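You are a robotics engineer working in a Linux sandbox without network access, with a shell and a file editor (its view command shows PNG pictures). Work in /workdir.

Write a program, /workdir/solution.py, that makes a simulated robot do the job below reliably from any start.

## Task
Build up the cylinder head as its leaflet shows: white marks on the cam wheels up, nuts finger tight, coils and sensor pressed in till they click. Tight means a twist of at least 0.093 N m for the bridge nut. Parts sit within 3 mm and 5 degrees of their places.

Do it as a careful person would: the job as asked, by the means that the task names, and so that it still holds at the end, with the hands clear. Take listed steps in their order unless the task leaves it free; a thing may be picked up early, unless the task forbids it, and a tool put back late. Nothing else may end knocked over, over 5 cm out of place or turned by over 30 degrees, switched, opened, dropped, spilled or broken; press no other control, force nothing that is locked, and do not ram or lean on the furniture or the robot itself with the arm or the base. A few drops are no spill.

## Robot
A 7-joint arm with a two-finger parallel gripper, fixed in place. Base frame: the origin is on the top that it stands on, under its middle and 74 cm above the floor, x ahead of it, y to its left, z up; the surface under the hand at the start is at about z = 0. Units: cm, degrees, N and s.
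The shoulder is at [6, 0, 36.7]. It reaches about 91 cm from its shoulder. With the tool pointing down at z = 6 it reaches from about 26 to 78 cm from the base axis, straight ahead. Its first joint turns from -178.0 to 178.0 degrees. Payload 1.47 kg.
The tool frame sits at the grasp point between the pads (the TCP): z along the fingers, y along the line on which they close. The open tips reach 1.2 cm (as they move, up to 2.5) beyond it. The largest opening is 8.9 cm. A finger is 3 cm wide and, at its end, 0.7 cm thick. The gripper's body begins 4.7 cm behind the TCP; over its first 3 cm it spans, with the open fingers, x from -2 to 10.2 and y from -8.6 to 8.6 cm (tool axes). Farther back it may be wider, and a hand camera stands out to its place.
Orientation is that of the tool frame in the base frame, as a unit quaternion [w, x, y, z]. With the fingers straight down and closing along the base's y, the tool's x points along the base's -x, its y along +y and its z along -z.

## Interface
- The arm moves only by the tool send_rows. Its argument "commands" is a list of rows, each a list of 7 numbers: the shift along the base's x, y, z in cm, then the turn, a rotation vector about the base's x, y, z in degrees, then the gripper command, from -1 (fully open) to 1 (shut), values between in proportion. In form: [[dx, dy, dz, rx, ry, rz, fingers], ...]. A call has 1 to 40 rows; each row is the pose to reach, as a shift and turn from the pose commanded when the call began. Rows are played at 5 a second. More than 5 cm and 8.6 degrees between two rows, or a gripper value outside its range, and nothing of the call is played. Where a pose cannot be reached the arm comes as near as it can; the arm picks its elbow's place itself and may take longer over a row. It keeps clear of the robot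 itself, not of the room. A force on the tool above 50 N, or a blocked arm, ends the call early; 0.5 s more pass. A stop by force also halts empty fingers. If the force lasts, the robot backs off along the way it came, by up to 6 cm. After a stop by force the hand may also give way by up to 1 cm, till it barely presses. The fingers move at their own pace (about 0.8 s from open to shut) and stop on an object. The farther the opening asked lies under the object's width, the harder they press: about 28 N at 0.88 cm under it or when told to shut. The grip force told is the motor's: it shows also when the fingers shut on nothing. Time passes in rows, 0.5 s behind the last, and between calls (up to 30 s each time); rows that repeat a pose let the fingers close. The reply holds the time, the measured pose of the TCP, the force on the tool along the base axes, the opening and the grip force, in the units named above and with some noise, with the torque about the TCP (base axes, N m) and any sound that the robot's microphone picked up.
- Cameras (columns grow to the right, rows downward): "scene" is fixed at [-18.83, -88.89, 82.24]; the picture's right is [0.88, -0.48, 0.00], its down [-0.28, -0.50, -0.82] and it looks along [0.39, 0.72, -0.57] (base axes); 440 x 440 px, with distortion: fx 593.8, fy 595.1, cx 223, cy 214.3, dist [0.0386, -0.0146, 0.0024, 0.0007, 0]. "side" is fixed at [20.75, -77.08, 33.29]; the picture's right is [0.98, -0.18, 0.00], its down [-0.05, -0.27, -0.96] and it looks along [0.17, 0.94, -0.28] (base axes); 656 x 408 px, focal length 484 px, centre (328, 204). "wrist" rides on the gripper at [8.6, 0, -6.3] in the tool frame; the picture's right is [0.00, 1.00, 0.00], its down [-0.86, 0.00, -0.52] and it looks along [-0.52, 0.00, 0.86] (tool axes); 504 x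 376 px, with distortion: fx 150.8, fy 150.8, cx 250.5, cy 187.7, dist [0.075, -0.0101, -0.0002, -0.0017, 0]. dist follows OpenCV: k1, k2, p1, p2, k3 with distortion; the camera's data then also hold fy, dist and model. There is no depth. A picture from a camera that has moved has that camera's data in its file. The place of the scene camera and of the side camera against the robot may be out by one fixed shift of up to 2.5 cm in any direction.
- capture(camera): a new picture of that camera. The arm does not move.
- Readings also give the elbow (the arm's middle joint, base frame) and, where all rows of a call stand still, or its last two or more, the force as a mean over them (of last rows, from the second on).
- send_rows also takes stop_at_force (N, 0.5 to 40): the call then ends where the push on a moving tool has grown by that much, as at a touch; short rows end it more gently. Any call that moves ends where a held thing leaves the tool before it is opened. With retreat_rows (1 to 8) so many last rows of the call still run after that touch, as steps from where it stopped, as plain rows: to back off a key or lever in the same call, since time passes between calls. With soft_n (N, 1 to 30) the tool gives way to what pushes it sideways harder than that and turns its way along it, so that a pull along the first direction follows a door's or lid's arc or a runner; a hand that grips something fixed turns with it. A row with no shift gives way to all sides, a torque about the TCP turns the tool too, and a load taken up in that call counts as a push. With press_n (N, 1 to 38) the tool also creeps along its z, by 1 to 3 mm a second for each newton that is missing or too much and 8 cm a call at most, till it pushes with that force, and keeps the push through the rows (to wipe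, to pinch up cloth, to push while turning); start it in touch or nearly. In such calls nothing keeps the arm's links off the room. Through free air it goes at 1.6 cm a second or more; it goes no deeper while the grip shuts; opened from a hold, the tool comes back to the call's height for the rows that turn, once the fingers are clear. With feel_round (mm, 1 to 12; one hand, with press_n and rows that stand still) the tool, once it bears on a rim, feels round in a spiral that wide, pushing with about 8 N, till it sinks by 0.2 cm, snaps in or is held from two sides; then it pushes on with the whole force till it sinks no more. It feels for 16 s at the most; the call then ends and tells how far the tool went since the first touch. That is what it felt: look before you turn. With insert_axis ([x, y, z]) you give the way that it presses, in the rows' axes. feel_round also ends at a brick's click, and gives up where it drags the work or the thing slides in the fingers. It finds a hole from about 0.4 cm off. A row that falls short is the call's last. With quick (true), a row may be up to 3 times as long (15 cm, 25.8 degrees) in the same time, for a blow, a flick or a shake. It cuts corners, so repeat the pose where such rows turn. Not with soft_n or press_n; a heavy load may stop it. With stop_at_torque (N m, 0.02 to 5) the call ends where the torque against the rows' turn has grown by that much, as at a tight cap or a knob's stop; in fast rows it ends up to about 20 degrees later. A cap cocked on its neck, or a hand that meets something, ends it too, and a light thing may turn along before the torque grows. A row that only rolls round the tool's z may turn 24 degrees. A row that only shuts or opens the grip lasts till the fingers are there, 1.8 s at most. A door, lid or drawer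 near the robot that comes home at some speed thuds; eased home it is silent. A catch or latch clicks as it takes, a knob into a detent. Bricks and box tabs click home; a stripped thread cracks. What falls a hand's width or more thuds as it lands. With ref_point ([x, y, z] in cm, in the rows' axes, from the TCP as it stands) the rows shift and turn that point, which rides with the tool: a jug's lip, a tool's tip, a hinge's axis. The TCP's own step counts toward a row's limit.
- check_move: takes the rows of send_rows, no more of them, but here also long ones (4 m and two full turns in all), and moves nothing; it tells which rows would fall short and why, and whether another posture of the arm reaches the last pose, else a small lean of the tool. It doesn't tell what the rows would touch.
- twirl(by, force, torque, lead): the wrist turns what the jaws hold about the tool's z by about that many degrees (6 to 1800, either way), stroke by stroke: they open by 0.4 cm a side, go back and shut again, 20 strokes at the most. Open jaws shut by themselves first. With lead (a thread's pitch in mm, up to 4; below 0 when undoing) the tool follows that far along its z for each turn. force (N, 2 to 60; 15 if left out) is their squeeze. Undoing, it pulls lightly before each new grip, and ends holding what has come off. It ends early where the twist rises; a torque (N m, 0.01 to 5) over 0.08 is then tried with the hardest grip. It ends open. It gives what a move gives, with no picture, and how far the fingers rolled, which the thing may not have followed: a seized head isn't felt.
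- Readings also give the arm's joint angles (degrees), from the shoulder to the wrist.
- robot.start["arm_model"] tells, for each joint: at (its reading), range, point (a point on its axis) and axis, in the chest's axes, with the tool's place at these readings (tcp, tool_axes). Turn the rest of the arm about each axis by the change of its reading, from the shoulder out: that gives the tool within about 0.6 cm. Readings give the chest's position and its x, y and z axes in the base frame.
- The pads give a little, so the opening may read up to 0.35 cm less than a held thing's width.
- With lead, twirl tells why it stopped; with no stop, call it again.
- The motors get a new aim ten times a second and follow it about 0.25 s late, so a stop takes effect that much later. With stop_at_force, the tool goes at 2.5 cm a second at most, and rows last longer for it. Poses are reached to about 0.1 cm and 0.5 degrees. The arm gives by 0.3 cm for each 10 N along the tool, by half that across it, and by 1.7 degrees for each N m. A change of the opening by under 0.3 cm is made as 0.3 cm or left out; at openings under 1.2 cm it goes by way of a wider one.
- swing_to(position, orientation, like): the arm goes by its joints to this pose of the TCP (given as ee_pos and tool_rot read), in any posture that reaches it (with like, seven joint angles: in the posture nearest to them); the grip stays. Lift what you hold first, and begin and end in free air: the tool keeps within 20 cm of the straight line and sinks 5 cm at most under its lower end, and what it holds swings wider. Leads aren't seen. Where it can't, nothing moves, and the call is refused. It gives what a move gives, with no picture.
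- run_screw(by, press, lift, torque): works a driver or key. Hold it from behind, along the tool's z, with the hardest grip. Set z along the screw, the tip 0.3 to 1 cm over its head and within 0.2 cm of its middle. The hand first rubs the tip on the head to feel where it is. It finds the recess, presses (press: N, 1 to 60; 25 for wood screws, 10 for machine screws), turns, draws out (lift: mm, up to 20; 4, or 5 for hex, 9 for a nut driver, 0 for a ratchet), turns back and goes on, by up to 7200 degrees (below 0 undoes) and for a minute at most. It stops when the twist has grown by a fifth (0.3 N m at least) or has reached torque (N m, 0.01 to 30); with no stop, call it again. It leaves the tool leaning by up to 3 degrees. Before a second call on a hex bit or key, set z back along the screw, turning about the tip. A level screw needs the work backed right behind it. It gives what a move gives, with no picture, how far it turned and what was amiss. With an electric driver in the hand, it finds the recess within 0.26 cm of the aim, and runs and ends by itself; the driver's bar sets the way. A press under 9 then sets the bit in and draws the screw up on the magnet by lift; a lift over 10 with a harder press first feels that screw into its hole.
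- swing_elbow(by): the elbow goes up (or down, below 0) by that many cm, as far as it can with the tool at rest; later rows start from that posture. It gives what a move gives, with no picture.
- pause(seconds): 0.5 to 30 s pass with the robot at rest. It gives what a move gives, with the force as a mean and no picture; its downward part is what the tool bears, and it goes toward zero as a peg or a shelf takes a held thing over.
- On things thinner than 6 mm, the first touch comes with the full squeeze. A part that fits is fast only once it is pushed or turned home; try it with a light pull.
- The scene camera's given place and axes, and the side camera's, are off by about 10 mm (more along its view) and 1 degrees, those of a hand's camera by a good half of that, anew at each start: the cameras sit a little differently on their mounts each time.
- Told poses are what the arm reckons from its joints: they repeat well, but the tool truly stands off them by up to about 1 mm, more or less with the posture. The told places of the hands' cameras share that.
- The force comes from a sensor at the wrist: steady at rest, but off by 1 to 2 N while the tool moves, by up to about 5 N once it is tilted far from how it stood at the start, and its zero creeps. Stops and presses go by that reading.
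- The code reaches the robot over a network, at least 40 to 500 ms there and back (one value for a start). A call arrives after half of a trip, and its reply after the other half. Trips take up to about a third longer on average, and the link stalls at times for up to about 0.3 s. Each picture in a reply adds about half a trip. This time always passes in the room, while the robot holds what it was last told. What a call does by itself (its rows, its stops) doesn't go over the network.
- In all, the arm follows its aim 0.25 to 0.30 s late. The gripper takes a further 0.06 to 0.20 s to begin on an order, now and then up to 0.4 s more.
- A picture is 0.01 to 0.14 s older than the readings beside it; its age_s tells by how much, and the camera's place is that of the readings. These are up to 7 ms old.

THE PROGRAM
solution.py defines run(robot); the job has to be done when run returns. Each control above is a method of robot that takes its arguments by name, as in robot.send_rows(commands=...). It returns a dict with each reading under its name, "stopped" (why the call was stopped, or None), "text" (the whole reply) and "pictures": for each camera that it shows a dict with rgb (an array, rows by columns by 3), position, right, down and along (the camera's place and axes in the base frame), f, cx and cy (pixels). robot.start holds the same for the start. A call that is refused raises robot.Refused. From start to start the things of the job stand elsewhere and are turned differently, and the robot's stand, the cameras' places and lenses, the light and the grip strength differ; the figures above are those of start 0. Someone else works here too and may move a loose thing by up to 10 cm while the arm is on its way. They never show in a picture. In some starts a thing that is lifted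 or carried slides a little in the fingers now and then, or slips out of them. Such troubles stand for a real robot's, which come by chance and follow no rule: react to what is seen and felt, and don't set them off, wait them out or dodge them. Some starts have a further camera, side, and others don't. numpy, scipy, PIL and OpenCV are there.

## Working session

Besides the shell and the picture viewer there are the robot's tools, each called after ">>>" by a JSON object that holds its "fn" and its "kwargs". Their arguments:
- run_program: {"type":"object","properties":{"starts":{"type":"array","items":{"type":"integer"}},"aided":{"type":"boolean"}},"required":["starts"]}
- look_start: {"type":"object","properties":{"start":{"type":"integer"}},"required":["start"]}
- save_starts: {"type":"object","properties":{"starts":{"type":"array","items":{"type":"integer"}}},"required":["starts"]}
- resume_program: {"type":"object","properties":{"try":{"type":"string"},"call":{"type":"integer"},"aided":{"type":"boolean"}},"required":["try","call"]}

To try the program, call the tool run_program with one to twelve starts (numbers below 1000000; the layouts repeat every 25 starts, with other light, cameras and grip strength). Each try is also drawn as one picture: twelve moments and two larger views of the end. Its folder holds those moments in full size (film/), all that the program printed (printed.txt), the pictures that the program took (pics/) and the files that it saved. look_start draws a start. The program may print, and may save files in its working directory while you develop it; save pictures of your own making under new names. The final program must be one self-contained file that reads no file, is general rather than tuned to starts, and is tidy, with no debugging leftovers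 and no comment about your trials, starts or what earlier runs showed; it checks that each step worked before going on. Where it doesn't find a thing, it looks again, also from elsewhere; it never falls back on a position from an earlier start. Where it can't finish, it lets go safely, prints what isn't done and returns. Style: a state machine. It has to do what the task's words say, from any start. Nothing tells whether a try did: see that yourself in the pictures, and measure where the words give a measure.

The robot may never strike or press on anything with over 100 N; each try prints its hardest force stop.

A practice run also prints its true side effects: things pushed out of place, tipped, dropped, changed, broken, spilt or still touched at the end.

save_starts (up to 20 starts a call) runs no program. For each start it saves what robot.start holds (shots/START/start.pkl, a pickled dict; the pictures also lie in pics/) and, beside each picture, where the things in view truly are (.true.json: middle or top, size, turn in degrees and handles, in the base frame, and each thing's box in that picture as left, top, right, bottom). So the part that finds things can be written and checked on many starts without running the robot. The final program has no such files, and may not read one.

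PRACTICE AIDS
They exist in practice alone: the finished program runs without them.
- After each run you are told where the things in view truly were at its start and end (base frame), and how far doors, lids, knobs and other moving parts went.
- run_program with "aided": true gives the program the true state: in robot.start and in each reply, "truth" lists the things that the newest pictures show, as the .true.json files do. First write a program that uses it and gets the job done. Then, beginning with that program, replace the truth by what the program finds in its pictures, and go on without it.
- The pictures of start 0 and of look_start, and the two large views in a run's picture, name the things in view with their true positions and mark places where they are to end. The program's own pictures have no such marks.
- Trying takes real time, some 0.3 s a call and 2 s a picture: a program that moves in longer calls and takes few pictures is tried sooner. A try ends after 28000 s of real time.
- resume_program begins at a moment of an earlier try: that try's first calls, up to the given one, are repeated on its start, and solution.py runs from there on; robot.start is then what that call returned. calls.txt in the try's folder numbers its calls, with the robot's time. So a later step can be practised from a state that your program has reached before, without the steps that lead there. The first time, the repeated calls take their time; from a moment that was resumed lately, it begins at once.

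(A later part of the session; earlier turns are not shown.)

```bash
cd /workdir && cat src/55_search.py src/57_examine.py
```

```text
# ---------------------------------------------------------------------------------------------------------
# Finding things by their colours
# ---------------------------------------------------------------------------------------------------------

class Evidence:
    """What several views together show at points in space, leaving out what known solids hide."""

    def __init__(self, views, solids):
        self.views, self.solids = views, []
        self.depths = [view.depths([solid.grown(0.25) for solid in view.hand]) for view in views]
        self.cover(solids)

    def cover(self, solids):
        self.solids += solids
        grown = [solid.grown(0.25) for solid in solids]
        self.depths = [np.minimum(depths, view.depths(grown)) for view, depths in zip(self.views, self.depths)]

    def shows(self, colour, points, unseen=0.5):
        """How surely the points show the colour, from 0 to 1."""
        weights = np.full(points.shape[:-1], 6e-5)
        total = unseen * weights
        for view, depths in zip(self.views, self.depths):
            local = view.local(points).astype(np.float32)
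            pixels, distance = view.pixels(local), np.sqrt(np.einsum("...i,...i", local, local))
            inside = view.inside(pixels)
            column, row = np.moveaxis((pixels * inside[..., None] + 0.5).astype(np.int32), -1, 0)
            weight = (inside & (distance < depths[row // 2, column // 2])) / distance ** 2
            total, weights = total + weight * view.colours[colour][row, column] / 255, weights + weight
        return total / weights

    def agreement(self, marks, poses):
        """How well the views bear out the marks at each pose, from 0 to 1."""
        scores = np.ones(len(poses))
        for mark in marks:
            shown = self.shows(mark.colour, apply(poses, mark.points), 0.25 * mark.share).mean(-1)
            scores *= np.minimum(shown / mark.share, 1) if mark.present else 1 - shown
        return scores ** (1 / len(marks))


def apart(points, scores, distance, count):
    """Indices of the best points, no two of them nearer than the distance."""
    left, chosen = np.argsort(-scores), []
    while len(left) and len(chosen) < count:
        chosen.append(left[0])
        left = left[length(points[left] - points[left[0]]) > distance]
    return np.array(chosen, int)


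def rough_poses(kind, rest, evidence, area, count):
    """The poses, in one way of resting, that agree best with the views on a coarse grid over the area."""
    anchor = apply(rest.pose, kind.marks[0].points[0])
    spots = area.spots(kind.grain) + anchor[2] * Z
    shown = evidence.shows(kind.marks[0].colour, spots, 0.0)
    spots = spots[np.argsort(-shown)[:min(np.sum(shown > 0.35), 1500)]]
    radius = max(length(apply(rest.pose, mark.points)[:, :2] - anchor[:2]).max() for mark in kind.marks)
    yaws = spread(0, 360, np.degrees(1.6 * kind.grain / radius))[:-1] if radius > 3 else [0.0]
    poses = moved(turn(Z, yaws) @ moved(rest.pose, -anchor), spots[:, None]).reshape(-1, 4, 4)
    scores = np.ones(len(poses))
    for mark in kind.marks:
        thinned = Mark(mark.colour, mark.points[::len(poses) * len(mark.points) // 200000 + 1], mark.present, mark.share)
        scores *= evidence.agreement([thinned], poses) + 0.02
        kept = np.argsort(-scores)[:max(len(poses) // 4, 3000)]
        poses, scores = poses[kept], scores[kept]
    ends = apply(poses, np.array([mark.points[-1] for mark in kind.marks])).reshape(len(poses), 3 * len(kind.marks))
    return poses[apart(ends, scores, 4 * kind.grain, count)], radius


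def lying_axis(thing):
    return thing.pose[:3, 2] if thing.kind.is_round and abs(thing.pose[2, 2]) < 0.9 else thing.pose[:3, 0]


def level_frame(thing):
    """A frame at the thing's middle: z up, x along the way that the thing lies."""
    return shift(*thing.middle) @ turn(Z, heading(lying_axis(thing)))


def settle(thing, solids):
    """Lays a thing that leans on nothing just as it has to rest on the bench, since pictures tell its height less well."""
    kind, frame = thing.kind, level_frame(thing)
    resting = min((Thing(kind, rest.pose) for rest in (*kind.rests, *kind.upsets)),
                  key=lambda other: abs(other.middle[2] - thing.middle[2]) + 4 * abs(other.pose[2, 2] - thing.pose[2, 2]))
    rise, pitch = resting.middle[2] - thing.middle[2], angle_between(lying_axis(resting), Z) - angle_between(lying_axis(thing), Z)
    if rise > -0.5 and abs(pitch) < 6 and ball_room(thing.pose, kind.balls, solids) > 0.5:
        thing.pose = frame @ shift(z=rise) @ turn(Y, pitch) @ inverse(frame) @ thing.pose


def polish(thing, evidence, radius):
    """Moves the thing to where its marks agree best with the views, and tells how well they do."""
    kind, random, frame = thing.kind, np.random.default_rng(0), level_frame(thing)
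    reach = np.r_[2 * kind.grain, 2 * kind.grain, thing.rest.slack, np.degrees(3 * kind.grain / radius)]
    best = np.zeros((1, 6))
    for width in (0.45, 0.25, 0.12):
        tries = np.r_[best, np.clip(best[random.integers(len(best), size=120)] + width * random.normal(size=(120, 6)), -1, 1)]
        poses = frame @ nudge(tries * reach) @ inverse(frame) @ thing.pose
        scores = evidence.agreement(kind.marks, poses) - 0.02 * np.mean(tries[:, 2:5] ** 2, 1)
        best = tries[np.argsort(-scores)[:10]]
    thing.pose = frame @ nudge(best.mean(0) * reach) @ inverse(frame) @ thing.pose
    return scores.max()


def candidates(kind, evidence, area, count):
    """Things of the kind that the views suggest in the area, with their scores, the likeliest first."""
    found = []
    for rest in kind.rests:
        poses, radius = rough_poses(kind, rest, evidence, area, count)
        for thing in [Thing(kind, pose, rest) for pose in poses[evidence.agreement(kind.marks, poses) > 0.35]]:
            found.append((polish(thing, evidence, radius), thing))
    return sorted(found, key=lambda pair: -pair[0])


class Area:
    """A convex part of the bench, given by points that it holds."""

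    def __init__(self, points, margin=0.0):
        around = (np.asarray(points)[:, None, :2] + ring(max(margin, 0.01), 0, 16)[:, :2]).reshape(-1, 2)
        self.hull, self.inset = ConvexHull(around), max(-margin, 0.0)

    def depth(self, points):
        """How far inside its border the points lie."""
        return -(points[..., :2] @ self.hull.equations[:, :2].T + self.hull.equations[:, 2]).max(-1) - self.inset

    def spots(self, step):
        low, high = self.hull.min_bound, self.hull.max_bound
        spots = lattice(spread(low[0], high[0], step), spread(low[1], high[1], step))
        return spots[self.depth(spots) > 0]


def bench_area(evidence):
    """The part of the bench that the views show within the arm's reach."""
    axis = spread(-100, 100, 1.5)
    spots = lattice(axis + SHOULDER[0], axis)
    wooden = (evidence.shows(Colour.BENCH, spots, 0.0) > 0.6) & (length(spots - SHOULDER * X) < 100)
    wooden = cv2.morphologyEx(wooden.reshape(len(axis), -1).astype(np.uint8), cv2.MORPH_OPEN, np.ones((3, 3), np.uint8))
    return Area(spots[wooden.ravel() > 0], -1.0)


def fit_resting(thing, views, blockers, settled=False):
    """Fits the edges of a thing that rests on the bench; see fit_edges. Once it is `settled`, its height and pitch stay."""
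    grain, slack = thing.kind.grain * (1.2 if settled else 1.0), np.multiply(thing.rest.slack, Y if settled else 1)
    yaw = 0.0 if thing.kind.is_round and abs(thing.pose[2, 2]) > 0.9 else np.degrees(2 * grain / thing.kind.size)
    return fit_edges(thing, views, np.r_[grain, grain, slack, yaw], level_frame(thing), blockers)


def overlap(thing, solids):
    """How deep the thing reaches into the solids, apart from the end of it that stands in a holder."""
    centres, radii = apply(thing.pose, thing.kind.balls[:, :3]), thing.kind.balls[:, 3]
    free = centres[:, 2] > thing.rest.enclosed
    return -clearance(centres[free], radii[free], solids, 0.0)


def find(kind, evidence, area, count=1):
    """Up to `count` things of the kind that both colours and edges bear out; each gets its `score`."""
    likely, found = [], []
    for colours, thing in candidates(kind, evidence, area, count + 3):
        if colours > 0.5 and len(likely) < 2 * count + 4 and overlap(thing, evidence.solids) < 0.9:
            edges = fit_resting(thing, evidence.views, evidence.solids) or 0.0
            thing.score = evidence.agreement(kind.marks, thing.pose[None])[0] * (0.5 + 0.5 * edges)
            likely.append(thing)
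    for thing in sorted(likely, key=lambda thing: -thing.score):
        if len(found) < count and all(overlap(thing, other.solids) < 0.4 for other in found):
            found.append(thing)
    return found


def share_showing(colour, points, views, blockers, farthest):
    """The share of the points in sight that show the colour, or None if too few of them are in sight."""
    total, count = 0.0, 0
    for view in views:
        near = points[length(points - view.eye) < farthest]
        seen = near[view.sees(near, [solid.grown(0.4) for solid in blockers])]
        total += np.sum(sample(view.colours[colour], view.pixels(view.local(seen)))) / 255 if len(seen) else 0
        count += len(seen)
    return total / count if count >= len(points) else None


def is_gone(thing, views, blockers):
    """Whether the views show the bare bench where it is thought to be."""
    bare = False
    for mark in [mark for mark in thing.kind.marks if mark.present]:
        own, bench = (share_showing(colour, apply(thing.pose, mark.points), views, blockers, 60 * thing.kind.grain)
                      for colour in (mark.colour, Colour.BENCH))
        if own is not None and own > 0.4 * mark.share:
            return False
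        bare |= own is not None and own < 0.25 * mark.share and bench > 0.6
    return bare


def calibrate(head, views, blockers):
    """Fits the head and the camera's correction together, and tells what share of the head's edges is found."""
    camera, rough, results = views[0].camera, head.pose, []
    for depth in (0.0, -1.4, 1.4):
        head.pose, camera.correction = rough, shift(z=depth)
        for scale in (1.0, 0.5):
            edges = fit_edges(head, views, scale * np.array([1.2, 1.2, 0, 0, 0, 3]), None, blockers,
                              scale * np.array([0.8, 0.8, 0.9, 1.4, 1.4, 1.4]))
        results.append((edges or 0.0, head.pose, camera.correction))
    _, head.pose, camera.correction = max(results, key=lambda result: result[0])
    boss = replace(HEAD, outlines=HEAD.outlines[-2:])
    head.pose = max((head.pose, head.pose @ turn(Z, 180.0)),
                    key=lambda pose: fit_edges(Thing(boss, pose), views, np.zeros(6), None, blockers) or 0.0)
    return fit_edges(head, views, [0.3, 0.3, 0, 0, 0, 0.6], None, blockers, [0.2, 0.2, 0.2, 0.4, 0.4, 0.4]) or 0.0


# ---------------------------------------------------------------------------------------------------------
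# Close looks: which way up a part lies, and how a fitted one sits
# ---------------------------------------------------------------------------------------------------------

SHIM_UNEVENNESS = 0.06


def ways_to_lie(thing, solids):
    """Guesses at how a part lies where it was seen: each way up, turned each way, on the bench or on what is there."""
    kind, bearing = thing.kind, heading(level_frame(thing)[:3, 0])
    ground = 20 - min(solid.entry(thing.middle * [1, 1, 0] + 20 * Z, -Z[None])[0] for solid in solids + [BENCH])
    leaning = ball_room(thing.pose, kind.balls, solids) < 0.5
    for height, rest in itertools.product(np.unique([0.0, round(ground, 1)]), [*kind.rests, *kind.upsets]):
        standing = kind.is_round and abs(rest.pose[2, 2]) > 0.9
        slack = np.add(rest.slack, np.array([0.5, 12 * (standing or not kind.is_round), 12]) * (leaning or height > 0))
        for yaw in np.arange(0.0, 360, 360 if standing else 30 if kind.size < 3.5 else 180):
            pose = turn(Z, bearing + yaw) @ moved(rest.pose, height * Z)
            yield Thing(kind, moved(pose, (thing.middle - apply(pose, kind.middle)) * [1, 1, 0]), replace(rest, slack=slack))


def in_each_view(thing, views, blockers):
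    """For each view that shows the thing: the view, the pose that suits it alone best, and the share of edges found."""
    for view in views:
        seen = Thing(thing.kind, thing.pose)
        edges = fit_edges(seen, [view], [0.08, 0.08, 0.08, 0, 0, 0], None, blockers)
        if edges is not None:
            yield view, seen.pose, edges


def likeness(thing, views, blockers):
    """How well the views bear out the details of a thing at its pose, from 0 to 1."""
    detail = Thing(thing.kind.detail or thing.kind, thing.pose)
    edges = np.mean([edges for _, _, edges in in_each_view(detail, views, blockers)] or [0.0])
    for mark in detail.kind.marks if thing.kind.detail else ():
        shown = share_showing(mark.colour, apply(thing.pose, mark.points), views, blockers, 60) or 0.0
        edges = (edges + min(shown / mark.share, 1)) / 2
    return edges


def unevenness(tappet, face, views, blockers):
    """How unevenly one of a tappet's ends is shaded: its flat shim hardly, its hollow much."""
    disc, found = np.r_[ring(0.9, 0, 16), ring(0.6, 0, 10), ring(0.3, 0, 5)], []
    for view, pose, _ in in_each_view(tappet, views, blockers):
        end = pose @ face
        shown = disc[view.sees(apply(end, disc), blockers)]
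        if angle_between(view.eye - end[:3, 3], end[:3, 2]) < 68 and len(shown) > 0.7 * len(disc):
            shades = sample(cv2.blur(view.rgb, (3, 3)), view.pixels(view.local(apply(end, shown)))).mean(-1)
            slope = shown + Z
            found.append(np.std(shades - slope @ np.linalg.lstsq(slope, shades, rcond=None)[0]) / (shades.mean() + 10))
    return np.median(found) if found else SHIM_UNEVENNESS


def as_it_lies(thing, views, solids):
    """The way of lying that the views bear out best, as a thing whose score is its likeness."""
    blockers, tried = STAND + solids, []
    for guess in ways_to_lie(thing, solids):
        tried.append((fit_resting(guess, views, blockers) or 0.0, guess))
    tried = sorted(tried, key=lambda pair: -pair[0])[:12]
    for _, guess in tried:
        guess.score = likeness(guess, views, blockers)
    best = max(tried, key=lambda pair: pair[0] + 2 * pair[1].score)[1]
    if best.kind is TAPPET:
        top, foot = (unevenness(best, face, views, blockers) for face in (shift(z=2.6), flipped(0.0)))
        log("  ends", top, foot)
        best.pose = best.pose @ flipped(2.6) if top > foot else best.pose
    best.rest = replace(best.rest, slack=np.minimum(best.rest.slack, 0 if best.kind.is_round else 5))
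    settle(best, blockers)
    return best


def mark_angle(cam, view, blockers):
    """The angle about a fitted camshaft's axis by which its white mark is off the top; None if the view does not tell."""
    frame, rolls, best, angle = cam.pose @ shift(-11.55), np.arange(-180.0, 180.0, 3.0), 0.45, None
    face = apply(cam.pose @ turn(X, rolls), lattice(-12.15, [-0.3, 0, 0.3], [2.45, 2.6, 2.75])).reshape(-1, 3)
    whiteness = sample(view.rgb, view.pixels(view.local(face))).min(-1) * view.sees(face, blockers)
    whitest = rolls[np.argmax(whiteness.reshape(len(rolls), -1).mean(1) * (1 - np.abs(rolls) / 600))]
    for guess in whitest + np.array([0.0, -9.0, 9.0]):
        wheel = Thing(cam.kind.detail, cam.pose @ turn(X, guess))
        edges = fit_edges(wheel, [view], [0.25, 0.12, 0.08, 8, 0, 0], frame, blockers) or 0.0
        if edges > best:
            best, angle = edges + 0.03, float(turn_between(frame, wheel.pose) @ frame[:3, 0])
    log("  mark", cam.kind.name[:2], angle, best, log_tilt(cam))
    return angle
```

```bash
cd /workdir && cat src/60_paths.py src/63_scene.py src/64_plans.py
```

```text
# ---------------------------------------------------------------------------------------------------------
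# Room for the arm, and paths through it
# ---------------------------------------------------------------------------------------------------------

TIP_MARGIN, HAND_MARGIN, LINK_MARGIN, SWING_MARGIN = 0.12, 0.5, 1.0, 1.5
ROLLS = np.arange(-170.0, 171.0, 4.0)
JOINT_WEIGHTS = np.array([1.0, 1.0, 0.7, 0.8, 0.5, 0.5, 0.25])
STAND_ZONE = [solid.grown(0.5) for solid in STAND]
HAND_BULK = np.array([(0, y, z, 3.6) for y in BOTH * 2.5 for z in (-7, -13)] + [(9.2, 0, -7.4, 2.4), (0, 0, 0, 2.8)])
NO_LOAD = np.zeros((0, 4))


def ball_room(poses, balls, solids):
    return clearance(apply(poses, balls[:, :3]), balls[:, 3], solids) if len(balls) else np.full(poses.shape[:-2], 6.0)


def hand_room(tools, gap, obstacles):
    """The gap that the hand has to spare at each pose."""
    tips, rest = finger_balls(round(gap, 1))
    solids = obstacles + STAND_ZONE
    return np.minimum(ball_room(tools, tips, solids) - TIP_MARGIN, ball_room(tools, rest, solids) - HAND_MARGIN)


def arm_room(joints, obstacles, load=NO_LOAD):
    """The gap that the arm's links have to spare in each posture, from the room and from the robot itself."""
    centres, radii, carriers = arm_balls(joints)
    carried = np.r_[HAND_BULK, load[::6]]
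    hand = apply(tool_pose(joints), carried[:, :3])
    upper, outer, inner, wrist = carriers <= 2, carriers >= 4, carriers <= 4, carriers >= 5
    gaps = [clearance(centres[:, outer], radii[outer], obstacles + STAND), clearance(centres[:, upper], radii[upper], STAND[2:3])]
    for some, some_radii, others in ((hand, carried[:, 3], inner), (centres[:, wrist], radii[wrist], upper)):
        distances = length(some[:, :, None] - centres[:, None, others]) - some_radii[:, None] - radii[others]
        gaps.append(distances.min((1, 2)) - 1.0)
    return np.minimum.reduce(gaps) - LINK_MARGIN


def joint_distance(a, b):
    return length((a - b) * JOINT_WEIGHTS)


def best_postures(tools, obstacles, load=NO_LOAD, tries=6):
    """For each tool pose the best posture that has room, and its cost, which is infinite if there is none."""
    joints = postures(tools, ROLLS)
    costs = posture_cost(joints)
    rows, picks = np.arange(len(tools))[:, None], np.argsort(costs, 1)[:, :2 * tries:2]
    joints, costs = np.nan_to_num(joints[rows, picks]), costs[rows, picks]
    room = arm_room(joints.reshape(-1, 7), obstacles, load).reshape(costs.shape)
    costs = np.where(room > 0, costs + 0.25 * np.maximum(2 - room, 0), np.inf)
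    best = rows[:, 0], np.argmin(costs, 1)
    return joints[best], costs[best]


def along(stops, step):
    """Tool poses on the straight lines through the stops."""
    legs = [blend(a, b, spread(0, 1, step / max(length(b[:3, 3] - a[:3, 3]), step))[1:]) for a, b in zip(stops, stops[1:])]
    return np.concatenate([stops[0][None], *legs])


def follow(joints, tools):
    """The postures in which the arm would follow the tool poses, or None if it cannot."""
    track = []
    for choices in postures(tools, np.clip(joints[6] + 70 * np.linspace(-1, 1, 81) * np.abs(np.linspace(-1, 1, 81)), -172, 172)):
        change, stoop = choices - joints, np.radians(joints[1])
        change[:, 0] += change[:, 2] * np.cos(stoop)
        change[:, 2] *= 0.2 + abs(np.sin(stoop))
        steps = joint_distance(change, 0.0)
        costs = np.where(steps < 30, posture_cost(choices) + steps / 15, np.inf)
        if np.isinf(costs.min()):
            return None
        joints = choices[np.argmin(costs)]
        track.append(joints)
    return np.array(track)


def turning_room(tool, joints, point, gap, obstacles):
    """By how many degrees, back and on, the arm can turn the tool round the upright line through a point."""
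    ends = []
    for side in BOTH:
        angle, track = 0.0, joints[None]
        while abs(angle) < 90 and side * (joints[6] + angle) < 158:
            pose = circled(tool, point, [angle + 10 * side])
            track = follow(track[-1], pose)
            if track is None or hand_room(pose, gap, obstacles) < 0 or arm_room(track, obstacles) < 0:
                break
            angle += 10 * side
        ends.append(angle)
    return ends


def posture_room(joints, gap, load, obstacles):
    """The gap that the hand, its load and the arm have to spare in each posture."""
    tools = tool_pose(joints)
    return np.minimum.reduce([hand_room(tools, gap, obstacles), ball_room(tools, load, obstacles + STAND) - HAND_MARGIN,
                              arm_room(joints, obstacles, load) + 1.0])


def swing_is_free(start, end, gap, load, obstacles):
    """Whether there is room while the joints go evenly from one posture to the other."""
    joints = start + spread(0, 1, 2.5 / max(joint_distance(start, end), 2.5))[:, None] * (end - start)
    room = posture_room(joints, gap, load, obstacles)
    away = np.minimum(joint_distance(joints, start), joint_distance(joints, end))
    return np.all(room > np.minimum(SWING_MARGIN, min(room[0], room[-1]) - 0.3 + away / 6))


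@lru_cache(maxsize=None)
def high_postures():
    """Postures high over the bench, which lead from any side of it to any other."""
    azimuth, radius, height = product(np.arange(-135.0, 136, 22.5), [32.0, 45.0], [20.0, 30.0, 42.0])
    tools = moved(turn(Z, azimuth) @ shift(radius, 0, height) @ POINTING_DOWN, SHOULDER * X)
    joints, costs = best_postures(tools, [])
    return joints[np.isfinite(costs)]


def waypoints(start, goal, gap, load, obstacles):
    """Postures with room to pass through, high ones and ones scattered round the direct way.

    The nearest come first and, with a load, the lowest.
    """
    random, high = np.random.default_rng(0), high_postures().copy()
    share = joint_distance(high, start) / (joint_distance(high, start) + joint_distance(high, goal))
    high[:, 6] = start[6] + share * (goal[6] - start[6])
    scattered = (start + random.uniform(-0.3, 1.3, (500, 1)).clip(0, 1) * (goal - start)
                 + random.uniform(5, 28, (500, 1)) * random.normal(size=(500, 7)) / JOINT_WEIGHTS.clip(0.5))
    nodes = np.r_[high, scattered[(limit_margin(scattered) > 4) & (scattered[:, 3] > 33)]]
    room = posture_room(nodes, gap, load, obstacles)
    detour = joint_distance(nodes, start) + joint_distance(nodes, goal) + 60 * (np.arange(len(nodes)) >= len(high)) - 5 * room
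    detour += 4 * tool_pose(nodes)[:, 2, 3] * bool(len(load))
    return nodes[np.argsort(np.where(room > SWING_MARGIN, detour, np.inf))[:min(np.sum(room > SWING_MARGIN), 220)]]


def swing_path(start, goal, gap, load, obstacles, barred=()):
    """A chain of postures to the goal with room between each two, or None. `barred` are swings that are ruled out.

    Chains are grown from both ends till two of them meet, and the corners of the result are cut.
    """
    def free(a, b):
        return (all(joint_distance(np.array([a, b]), swing).max() > 3 for swing in barred)
                and swing_is_free(a, b, gap, load, obstacles))

    def grow(chains, node, outward):
        for chain in sorted(chains, key=lambda chain: joint_distance(chain[-1], node))[:2] + chains[:len(chains) > 2]:
            if free(*[chain[-1], node][::outward]):
                chains.append(chain + [node])
                return chains[-1]
        return None

    if free(start, goal):
        return [goal]
    from_start, from_goal = [[start]], [[goal]]
    for node in waypoints(start, goal, gap, load, obstacles):
        there, back = grow(from_start, node, 1), grow(from_goal, node, -1)
        if there and back:
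            chain, path = there[1:] + back[-2::-1], [start]
            while chain:
                farthest = next((k for k in range(len(chain) - 1, 0, -1) if free(path[-1], chain[k])), 0)
                path, chain = path + [chain[farthest]], chain[farthest + 1:]
            return path[1:]
    return None


# ---------------------------------------------------------------------------------------------------------
# What is known of the bench
# ---------------------------------------------------------------------------------------------------------

class Scene:
    """The head, the leaflet, the loose things and the parts that are fitted.

    Things that are `lost` are kept clear of till they turn up again. `unsure` are finds that still need a close
    look, and `mistaken` those that it has not borne out.
    """

    def __init__(self, head, leaflet, area):
        self.head, self.leaflet, self.area = head, leaflet, area
        self.loose, self.fitted, self.lost, self.unsure, self.mistaken = [], {}, [], [], []

    def solids(self, *without):
        things = [self.head, self.leaflet, *self.loose, *self.fitted.values()]
        return [solid for thing in things if thing not in without for solid in thing.solids]

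    def obstacles(self, *without):
        """The things' solids, those of lost things, and the wall behind the leaflet."""
        wall = box((-40, -18.5), (-150, 150), (0, 150)).at(self.leaflet.pose)
        return self.solids(*without) + [solid for thing in self.lost for solid in thing.solids] + [wall]

    def swing_obstacles(self, height):
        """For swings, the space over the bench counts as taken up to a height."""
        return self.obstacles() + [layer(height)]

    def assembly(self):
        """The head and its fitted parts as one thing. The bridges sit exactly enough to aim by."""
        solids = [solid for seat in self.fitted for solid in placed(seat.kind.solids, seat.pose)]
        outlines = [solid for seat in self.fitted if seat.kind is BRIDGE for solid in placed(BRIDGE.outlines, seat.pose)]
        return Thing(replace(HEAD, solids=HEAD.solids + solids, outlines=HEAD.outlines + outlines), self.head.pose, self.head.rest)

    def parts(self, kind):
        return [thing for thing in self.loose if thing.kind is kind]

    def missing(self, kind):
        return STOCK[kind][0] - len(self.parts(kind)) - sum(seat.kind is kind for seat in self.fitted)

    def gone(self, views):
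        """The loose things that the views show to be no longer there."""
        return [thing for thing in self.loose if is_gone(thing, views, STAND + self.solids(thing))]

    def lose(self, thing):
        self.loose.remove(thing)
        self.lost.append(thing)

    def find_missing(self, views, area, sought=None):
        """Adds the missing things that the views show, and returns them. For the `sought` kind a faint likeness will do."""
        evidence, added = Evidence(views, STAND + self.solids()), []
        for kind, (_, least) in STOCK.items():
            wrong = [thing.middle for thing in self.mistaken if thing.kind is kind]
            found = find(kind, evidence, area, self.missing(kind) + len(wrong)) if self.missing(kind) else []
            found = [thing for thing in found if thing.score > (0.33 if kind is sought else least)
                     and all(length(thing.middle - spot) > 1.5 for spot in wrong)]
            for thing in found[:self.missing(kind)]:
                self.loose.append(thing)
                added.append(thing)
                evidence.cover(thing.solids)
                alike = sorted((lost for lost in self.lost if lost.kind is kind), key=lambda lost: length(lost.middle - thing.middle))
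                self.lost = [lost for lost in self.lost if lost not in alike[:1]]
        for thing in added:
            settle(thing, STAND + self.solids(thing))
        return added


# ---------------------------------------------------------------------------------------------------------
# Deciding how a part gets to its seat
# ---------------------------------------------------------------------------------------------------------

EASY_COST, STAGING_COST = 3.0, 1.5


@dataclass
class Stage:
    """A way to put a part down: it is let go at `pose`, `height` above the bench, and settles in `rest`."""
    rest: Rest
    pose: np.ndarray
    height: float


@dataclass
class Transfer:
    """Picks a part up at one place and takes it to another: its seat or, to be gripped anew, a spot on the bench."""
    thing: Thing
    grip: Grip
    start: Place
    end: Place
    cost: float
    stage: Stage = None


@dataclass
class Touch:
    """Sets the shut finger tips on a part and, for a drag, draws them along by `offset`."""
    thing: Thing
    tool: np.ndarray
    lane: Lane
    offset: np.ndarray
    way_out: Lane


def source_place(scene, thing, *ignored):
    lift = max(thing.rest.enclosed - thing.pose[2, 3], 0.0) + (2.2 if thing.kind in CAMS else 0.8)
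    return Place(thing.kind, thing.pose, scene.obstacles(thing, *ignored), lift)


def seat_place(scene, seat, thing):
    return Place(seat.kind, moved(scene.head.pose @ seat.pose, seat.release * Z), scene.obstacles(thing),
                 seat.entry - seat.release + 1.0, seat.kind is NUT)


@lru_cache(maxsize=None)
def stages_of(kind):
    """The ways to put a part down, the ones that leave it most nearly upright first.

    Where the fingers would touch the bench first, it is let go just above it, or on an edge from which it tips
    onto its face.
    """
    stages, tips = [], {BRIDGE: (35.0, -35.0), NUT: (35.0,)}.get(kind, ())
    for rest in sorted([kind.rests[0], *kind.upsets], key=lambda rest: -round(rest.pose[2, 2], 2)):
        for height, roll in itertools.product((0.0, 0.5, 1.0), (0.0, *tips)):
            pose = turn(X, roll) @ rest.pose
            foot = kind.solids[0].at(pose)
            stages.append(Stage(rest, moved(pose, (height + (foot.extent[2] - foot.pose[2, 3]) * bool(roll)) * Z), height))
    return stages


def free_spots(scene, thing, count):
    """Spots of the bench in easy reach with room for the thing and the hand, the best first."""
    spots, near = scene.area.spots(2.5), (thing.middle + scene.head.middle) / 2 * [1, 1, 0]
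    radius = length(spots - SHOULDER * X)
    spots, radius = spots[(radius > 27) & (radius < 64)], radius[(radius > 27) & (radius < 64)]
    solids = scene.obstacles(thing) + STAND
    low = np.minimum(clearance(spots[:, None] + Z, 0.0, solids, 20), scene.area.depth(spots) - 3)
    high = clearance(spots[:, None] + 10 * Z, 0.0, solids, 20)
    scores = 0.5 * np.minimum(low - thing.kind.size, 6) + 0.2 * high - length(spots - near) / 25 - np.abs(radius - 44) / 10
    return spots[low > 3.5][apart(spots[low > 3.5], scores[low > 3.5], 9.0, count)]


def staging_frames(scene, thing, stage, spot):
    """Frames on the bench, turned every way, that put the stage at the spot with room round the part."""
    kind = thing.kind
    yaws = np.arange(0.0, 360, 360 if kind.is_round and abs(stage.pose[2, 2]) > 0.99 else 45)
    frames = moved(turn(Z, heading(spot - SHOULDER) + yaws) @ shift(*-apply(stage.pose, kind.middle)[:2]), spot)
    room = ball_room(frames @ stage.pose, kind.balls, scene.obstacles(thing) + STAND)
    return frames[(room > 1.0) & (scene.area.depth(apply(frames @ stage.pose, kind.balls[:, :3])).min(-1) > 3)]


def usable(kind, pose, grips):
    """The grips with which the hand keeps above the bench at that pose of the part."""
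    place = Place(kind, pose, [])
    return [grip for grip in grips if len(place.choices(grip))]


def onward_cost(scene, thing, pose, seat, limit):
    """What it costs to take a part on from a pose: to its seat, or else to a stage that leaves it more upright."""
    kind, obstacles = thing.kind, scene.obstacles(thing)
    start, grips = Place(kind, pose, obstacles), usable(kind, pose, grips_of(kind))
    cost = best_grip(start, seat, [grip for grip in grips if grip.fits], limit)[1]
    for stage in stages_of(kind):
        if np.isinf(cost) and stage.rest.pose[2, 2] > pose[2, 2] + 0.1:
            suited = usable(kind, stage.pose, grips)
            for frame in staging_frames(scene, thing, stage, apply(pose, kind.middle) * [1, 1, 0])[::2] if suited else ():
                cost = min(cost, best_grip(start, Place(kind, frame @ stage.pose, obstacles), suited, min(cost, limit))[1])
            cost += STAGING_COST
    return cost


def staged_transfer(scene, thing, start, grips, seat):
    """The best transfer, with one of the grips, to a place from which the part can be taken on to its seat (if any)."""
    kind, obstacles, spots = thing.kind, scene.obstacles(thing), free_spots(scene, thing, 4)
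    grips = usable(kind, start.pose, grips) if start else grips
    for stage in stages_of(kind):
        suited = usable(kind, stage.pose, grips)
        for spot in spots if suited else ():
            best, limit = None, np.inf
            for frame in staging_frames(scene, thing, stage, spot):
                place = Place(kind, frame @ stage.pose, obstacles)
                grip, cost = best_grip(start or place, place, suited, limit)
                if grip and seat:
                    cost = max(cost, onward_cost(scene, thing, frame @ stage.rest.pose, seat, limit))
                if cost < limit:
                    best, limit = Transfer(thing, grip, start, place, cost + STAGING_COST + 2 * stage.height, stage), cost
                if cost < EASY_COST:
                    break
            if best:
                return best
    return None


def tool_turns():
    """The tool pointing down, turned every way, upright and leaning."""
    lean, toward, roll = product([20.0, 35.0, 50.0], np.arange(0.0, 360.0, 30.0), [0.0, 90.0, 180.0, 270.0])
    return np.r_[SPINS, turn(Z, toward) @ turn(Y, lean) @ turn(Z, roll)] @ POINTING_DOWN


def fingertip_poses(points):
    """Tool poses whose shut tips are just over one of the points."""
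    turns = tool_turns()
    corners = apply(turns, lattice(BOTH * PAD_HALF_WIDTH, BOTH * 0.7, tip_reach(0.0)))
    lowest = corners[..., 2:] < corners[..., 2:].min(1, keepdims=True) + 0.01
    return moved(turns, points[:, None] + 0.4 * Z - (corners * lowest).sum(1) / lowest.sum(1)).reshape(-1, 4, 4)


def touches(scene, thing, points, offsets):
    """Ways to touch the thing at one of the points and to move on by one of the offsets, the best first."""
    place, tools = Place(thing.kind, thing.pose, scene.obstacles(thing)), fingertip_poses(points)
    costs = np.repeat(length(points - thing.middle), len(tools) // len(points)) / 6
    room = np.minimum(hand_room(moved(tools, -0.6 * Z), 0.0, place.obstacles + [BENCH]), hand_room(tools, 0.0, place.own) + 1.0)
    for visit in place.visits(tools, 0.0, room, 30, costs):
        for offset in offsets:
            line = along([visit.tool, moved(visit.tool, offset)], 1.0)
            track = follow(visit.joints, line[::2]) if hand_room(line, 0.0, place.obstacles).min() > 0 else None
            if track is not None and arm_room(track, place.obstacles + [BENCH]).min() > 0:
                way_out = Place(thing.kind, moved(thing.pose, offset), place.obstacles).lane(line[-1], track[-1], 0.0, NO_LOAD)
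                if way_out:
                    yield Touch(thing, visit.tool, visit.lane, offset, way_out)


def wheel_visits(scene, cam, opening):
    """Visits that put the open fingers round a fitted camshaft's wheel, best with the camera on its outer side."""
    place = Place(cam.kind, cam.pose, scene.obstacles(cam))
    tools = cam.pose @ np.array([grip.tool for grip in WHEEL_RIM.grips()])
    room = np.minimum(*(hand_room(tools, gap, place.obstacles) for gap in (opening, WHEEL_RIM.width)))
    return place.visits(tools, opening, room, 10, 1.0 * (tools[:, :3, 0] @ cam.pose[:3, 0] > 0))


def drag(scene, thing):
    """A way to draw the thing along the bench to where it has more room round it, or None."""
    solids, centres = scene.obstacles(thing) + STAND, apply(thing.pose, thing.kind.balls[:, :3])
    offsets = np.r_[ring(4.0, 0, 16), ring(7.0, 0, 16)]
    poses = moved(thing.pose, np.r_[[0 * X], offsets])
    middles = apply(poses, thing.kind.middle)
    radius = length((middles - SHOULDER)[:, :2])
    freedom = (sum(clearance(middles[:, None] + height * Z, 0.0, solids, 9.0) for height in (1, 8))
               - np.maximum(26 - radius, 0) - 2 * np.maximum(radius - 66, 0))
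    swept = ball_room(moved(thing.pose, offsets * spread(0, 1, 0.125)[:, None, None]), thing.kind.balls, solids)
    allowed = (swept.min(0) > np.minimum(swept[0], 0.3) - 0.15) & (scene.area.depth(middles[1:]) > thing.kind.size + 2)
    gains = np.where(allowed, freedom[1:] - freedom[0], 0.0)
    tops = centres + thing.kind.balls[:, 3:] * Z
    points = tops[apart(tops, tops[:, 2] - 0.01 * length(tops - thing.middle), 1.8, 9)]
    return next(touches(scene, thing, points, offsets[np.argsort(-gains)[:min(np.sum(gains > 1), 6)]]), None)


def plan_for(scene, seat, regripping):
    """The next step toward filling the seat: a Transfer, a Touch, or None.

    Once `regripping` has begun, any way straight to the seat is taken, however awkward.
    """
    grips, end = grips_of(seat.kind), seat_place(scene, seat, None)
    fitting = [grip for grip in grips if grip.fits]
    parts = sorted(scene.parts(seat.kind), key=lambda thing: abs(length(thing.middle - SHOULDER * X) - 42))
    starts, best = {thing: source_place(scene, thing) for thing in parts}, None
    for thing, start in starts.items():
        grip, cost = best_grip(start, end, fitting, best.cost if best else np.inf)
        best = Transfer(thing, grip, start, end, cost) if grip else best
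        if cost < EASY_COST:
            return best
    for thing, start in starts.items():
        if not best or best.cost > EASY_COST + STAGING_COST and not regripping:
            detour = staged_transfer(scene, thing, start, grips, end)
            best = detour if detour and (not best or detour.cost < best.cost) else best
        if best:
            return best
    for thing in parts:
        for other in scene.loose:
            if (not best and other is not thing and other.kind in SECTIONS
                    and ball_room(thing.pose, thing.kind.balls, other.solids) < 5
                    and any(map(source_place(scene, thing, other).way, grips))):
                best = staged_transfer(scene, other, source_place(scene, other), grips_of(other.kind), None)
    return best or next(filter(None, (drag(scene, thing) for thing in parts)), None)
```

```bash
cd /workdir && cat src/65_viewpoints.py src/70_arm.py src/75_nut.py
```

```text
# ---------------------------------------------------------------------------------------------------------
# Choosing where to look from
# ---------------------------------------------------------------------------------------------------------

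def viewpoints(places, yaws, obstacles):
    """Postures that have room, with the tool pointing down over the places and turned by each of the yaws."""
    tools = moved(turn(Z, np.asarray(yaws, float)) @ POINTING_DOWN, places[:, None]).reshape(-1, 4, 4)
    tools = tools[hand_room(tools, FULL_GAP, obstacles) > SWING_MARGIN]
    if not len(tools):
        return np.zeros((0, 7))
    joints, costs = best_postures(tools, obstacles, tries=2)
    return joints[(costs < 1.5) & (arm_room(joints, obstacles) > 1.0)]


def sight(camera, points, blockers):
    """How well a camera at that pose would show the points: 1 from 30 cm straight above, 0 if not at all."""
    local, rays = apply(inverse(camera), points), points - camera[:3, 3]
    framed = (np.abs(local[:, 0]) < 1.3 * local[:, 2]) & (local[:, 1] > -local[:, 2]) & (local[:, 1] < 0.2 * local[:, 2])
    quality = framed * np.minimum(30 / length(rays), 1.3) ** 2 * np.sqrt(np.clip(-unit(rays)[:, 2], 0, 1))
    quality[framed] *= ~hidden(camera[:3, 3], points[framed], blockers)
    return quality


def covering_postures(choices, points, blockers, views, most):
    """Picks the postures from which the points show best, as far as the views so far leave something to see."""
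    sights = np.array([sight(tool_pose(joints) @ CAMERA_MOUNT, points, blockers) for joints in choices])
    unseen = np.exp(-sum((sight(view.pose, points, blockers) for view in views), np.zeros(len(points))))
    chosen = []
    while len(chosen) < min(most, len(choices)):
        gains = (1 - np.exp(-sights)) @ unseen ** 2
        gains[chosen] = 0
        if gains.max() <= 0:
            break
        chosen.append(int(np.argmax(gains)))
        unseen = unseen * np.exp(-sights[chosen[-1]])
    return choices[chosen]


def close_viewpoints(scene, thing, focus, direction, nearest):
    """Visits that show a point of a thing from that direction, the nearest first."""
    place, turns = Place(thing.kind, thing.pose, scene.obstacles()), tool_turns()
    seen = -direction @ (turns @ CAMERA_MOUNT)[:, :3, :3]
    turns = turns[(np.abs(seen[:, 0]) < 0.8 * seen[:, 2]) & (seen[:, 1] > -0.75 * seen[:, 2]) & (seen[:, 1] < 0.3 * seen[:, 2])]
    for distance in nearest + np.array([0.0, 2, 5, 9]):
        eye = focus + distance * direction
        if len(turns) and not hidden(eye, focus[None] + 0.3 * direction, scene.obstacles(thing) + STAND)[0]:
            tools = moved(turns, eye - (turns @ CAMERA_MOUNT)[:, :3, 3])
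            yield from place.visits(tools, FULL_GAP, hand_room(tools, FULL_GAP, place.obstacles + [BENCH]) - 1.0, 3)


def tour(start, stops):
    """The postures in an order that keeps the swings short."""
    left, order = list(stops), [start]
    while left:
        order.append(left.pop(int(np.argmin(joint_distance(np.array(left), order[-1])))))
    return order[1:]


# ---------------------------------------------------------------------------------------------------------
# Driving the arm
# ---------------------------------------------------------------------------------------------------------

class Setback(Exception):
    """A step did not work out; the job goes on from what is seen and felt then."""


class Refusal(Setback):
    """The robot would not make a move."""


class Arm:
    """Moves the tool to poses in the base frame and keeps the newest readings."""

    def __init__(self, robot):
        self.robot, self.trail, self.clicked = robot, [], False
        self.read(robot.start)
        self.opening = FULL_GAP if self.gap > FULL_GAP - 0.3 else self.gap
        self.camera = Camera(inverse(self.pose) @ camera_pose(robot.start["pictures"]["wrist"]))

    def read(self, reply):
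        w, x, y, z = reply["tool_rot"]
        self.pose = shift(*reply["ee_pos"])
        self.pose[:3, :3] = Rotation.from_quat([x, y, z, w]).as_matrix()
        self.joints, self.force = np.array(reply["joint angles"], float), np.array(reply["ft_force"], float)
        self.torque, self.gap, self.stopped = np.array(reply["torque"], float), reply["finger_gap"], reply.get("stopped")
        self.clicked |= bool(re.search(r"heard.*(snap|click)", reply.get("text", "")))

    def call(self, control, **arguments):
        """Runs one of the robot's controls; tells whether it ran to its end."""
        try:
            self.read(getattr(self.robot, control)(**arguments))
        except self.robot.Refused as refusal:
            raise Refusal(f"{control} was refused: {refusal}") from None
        return not self.stopped

    def rows(self, stops, step):
        """Rows that lead from the first of the stops through the others."""
        poses, first = [], stops[0]
        for start, end in zip(stops, stops[1:]):
            count = max(length(end[:3, 3] - start[:3, 3]) / step, length(turn_between(start, end)) / 8.2, 1)
            poses += list(blend(start, end, spread(0, 1, 1 / count)[1:]))
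        fingers = float(np.clip(1 - self.opening / 4.46, -1, 1))
        return [[*map(float, pose[:3, 3] - first[:3, 3]), *map(float, turn_between(first, pose)), fingers] for pose in poses]

    def line(self, *stops, step=2.5, **options):
        """Goes straight from stop to stop, by `step` a row; tells whether nothing stopped it."""
        for stop in stops:
            while len(rows := self.rows([self.pose, stop], step)) > 40:
                if not self.call("send_rows", commands=rows[:36], **options):
                    return False
            if not self.call("send_rows", commands=rows, **options):
                return False
        return True

    def sweep(self, poses, **options):
        """Goes from the first of the poses through the others in one move; tells whether nothing stopped it."""
        return self.call("send_rows", commands=self.rows(poses, 2.5), **options)

    def go(self, *stops, step=2.5):
        if not self.line(*stops, step=step):
            raise Setback(f"the arm was stopped: {self.stopped}")

    def feel(self, *stops, force=5.0, step=0.2):
        """Goes slowly through the stops till it touches something; tells whether it did."""
        return not self.line(*stops, step=step, stop_at_force=force)

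    def push(self, force):
        """Pushes down harder and harder on what the tool touches, till that clicks home or the force is reached.

        The arm yields sideways under the load, which would cock the part, so the tool is steered back each time.
        """
        start = self.pose
        for _ in range(22):
            off = (self.pose - start)[:3, 3]
            if self.clicked or self.force[2] > force or off[2] < -2.0:
                break
            if not self.sweep(moved(self.pose, np.outer(np.linspace(0, 1, 8), -off * [1, 1, 0] - 0.16 * Z))):
                break
            log_last = off, self.force
        log("  push", (self.pose - start)[:3, 3], self.force, self.clicked, locals().get("log_last"))

    def descend(self, *stops):
        """Goes through the stops with care, and keeps the way back."""
        for stop in stops:
            self.trail.append(self.pose)
            if self.feel(stop, force=8, step=0.5):
                raise Setback(f"the hand was stopped on its way down: {self.stopped}")

    def retreat(self):
        """Goes back up the way that was kept."""
        while self.trail:
            stop = self.trail.pop()
            self.go(stop, step=0.8 if length(stop[:3, 3] - self.pose[:3, 3]) < 5 else 2.0)

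    def reaches(self, stops):
        rows = self.rows([self.pose, *stops], 4.5)
        return not self.robot.check_move(commands=rows[::-1][::len(rows) // 40 + 1][::-1]).get("would fall short")

    def stand(self, rows=1, **options):
        return self.sweep([self.pose] * (rows + 1), **options)

    def set_fingers(self, opening):
        if opening != self.opening:
            self.opening = opening
            self.stand(2)

    def rest(self, seconds=0.5):
        self.call("pause", seconds=seconds)

    def align(self, target, tolerance=0.03):
        """Goes with care to a pose in free air and takes out what the arm is off by."""
        for _ in range(3):
            if self.feel(target, force=8, step=0.3):
                raise Setback(f"the hand was stopped on its way: {self.stopped}")
            self.rest()
            if length(self.pose[:3, 3] - target[:3, 3]) < tolerance and length(turn_between(self.pose, target)) < 0.2:
                break

    def look(self):
        self.rest()
        return View(self.robot.capture(camera="wrist")["pictures"]["wrist"], self.camera, self.gap)

    def hop(self, joints):
        tool = tool_pose(joints)
        x, y, z, w = map(float, Rotation.from_matrix(tool[:3, :3]).as_quat())
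        if not self.call("swing_to", position=tool[:3, 3].tolist(), orientation=[w, x, y, z], like=joints.tolist()):
            raise Setback(f"the arm was stopped: {self.stopped}")

    def swing(self, goal, obstacles, load=NO_LOAD):
        """Goes to a posture by hops short enough that the robot keeps to the planned path; tells whether it found one."""
        barred = []
        for longest in (65, 45, 30, 30):
            path = swing_path(self.joints, goal, self.gap, load, obstacles, barred)
            if path is None:
                break
            try:
                for end in path:
                    start = self.joints
                    for share in spread(0, 1, longest / max(joint_distance(start, end), longest))[1:]:
                        self.hop(start + share * (end - start))
                return True
            except Refusal:
                barred += [np.array([self.joints, end])] * (longest < 65)
        return False


# ---------------------------------------------------------------------------------------------------------
# Screwing a nut on
# ---------------------------------------------------------------------------------------------------------

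NUT_TWIST, NUT_PITCH, NUT_TRAVEL = 0.135, 0.125, 0.72
GIVE = 0.015  # how far the arm yields, in cm for each N


class Strokes:
    """Turns a held nut round its stud, stroke by stroke.

    Angles count clockwise from the tool's first pose. `turned` is how far the nut has come along with the fingers.
    """

    def __init__(self, arm, axis, obstacles):
        self.arm, self.axis, self.held_as = arm, axis, moved(arm.pose, -axis)
        self.low, self.high = turning_room(arm.pose, arm.joints, axis, NUT_OPENING, obstacles)
        self.aim, self.turned, self.idle_twist = arm.pose, 0.0, None

    @property
    def angle(self):
        return -turn_between(self.held_as, self.aim)[2]

    def twist(self):
        """The torque with which the nut resists, in N m, as read at rest."""
        self.arm.rest()
        return self.arm.torque[2] + np.cross(self.arm.pose[:3, 3] - self.axis, self.arm.force)[2] / 100 - (self.idle_twist or 0.0)

    def go(self, angle, **options):
        """Turns the tool, following the thread down if it grips; tells whether nothing stopped it."""
        start, gripping = self.angle, not self.arm.opening
        angles = np.linspace(start, angle, int(abs(angle - start) / 8) + 2)[1:]
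        sunk = np.clip((self.turned + gripping * (angles - start)) * NUT_PITCH / 360, 0, NUT_TRAVEL)
        poses = moved(turn(-Z, angles) @ self.held_as, self.axis - np.outer(sunk, Z))
        arrived = self.arm.sweep([self.aim, *poses], **options)
        self.aim = poses[-1] if arrived else self.arm.pose
        self.turned += gripping * (self.angle - start)
        return arrived

    def regrip(self):
        """Takes the nut anew, as many flats back as there is room for."""
        self.arm.set_fingers(NUT_OPENING)
        self.go(max(self.angle - 60 * max((self.angle - self.low + 3) // 60, 1), self.low))
        self.idle_twist = self.twist() if self.idle_twist is None else self.idle_twist
        self.arm.set_fingers(0.0)

    def tighten(self):
        """Runs the nut down and, where it resists, goes on little by little; tells whether it has taken the full twist."""
        arm, short_turns = self.arm, 0
        self.regrip()
        for _ in range(150):
            if self.angle > self.high - 2:
                self.regrip()
            if arm.gap < 1.0 or self.turned > 1.5 * 360 * NUT_TRAVEL / NUT_PITCH:
                break
            if short_turns:
                self.go(self.angle + 2.5)
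                short_turns -= 1
            elif not self.go(self.high, stop_at_torque=0.1):
                short_turns = 16
            twist = self.twist()
            log("  stroke", self.turned, self.angle, twist, arm.force, arm.gap, short_turns, arm.pose[2, 3], arm.joints[[4, 6]])
            if twist > NUT_TWIST and self.turned > 0.5 * 360 * NUT_TRAVEL / NUT_PITCH:
                return True
            short_turns = max(short_turns, 4 * (twist > 0.05))
            self.axis = self.axis + 0.5 * GIVE * arm.force * [1, 1, 0]
        return False
```

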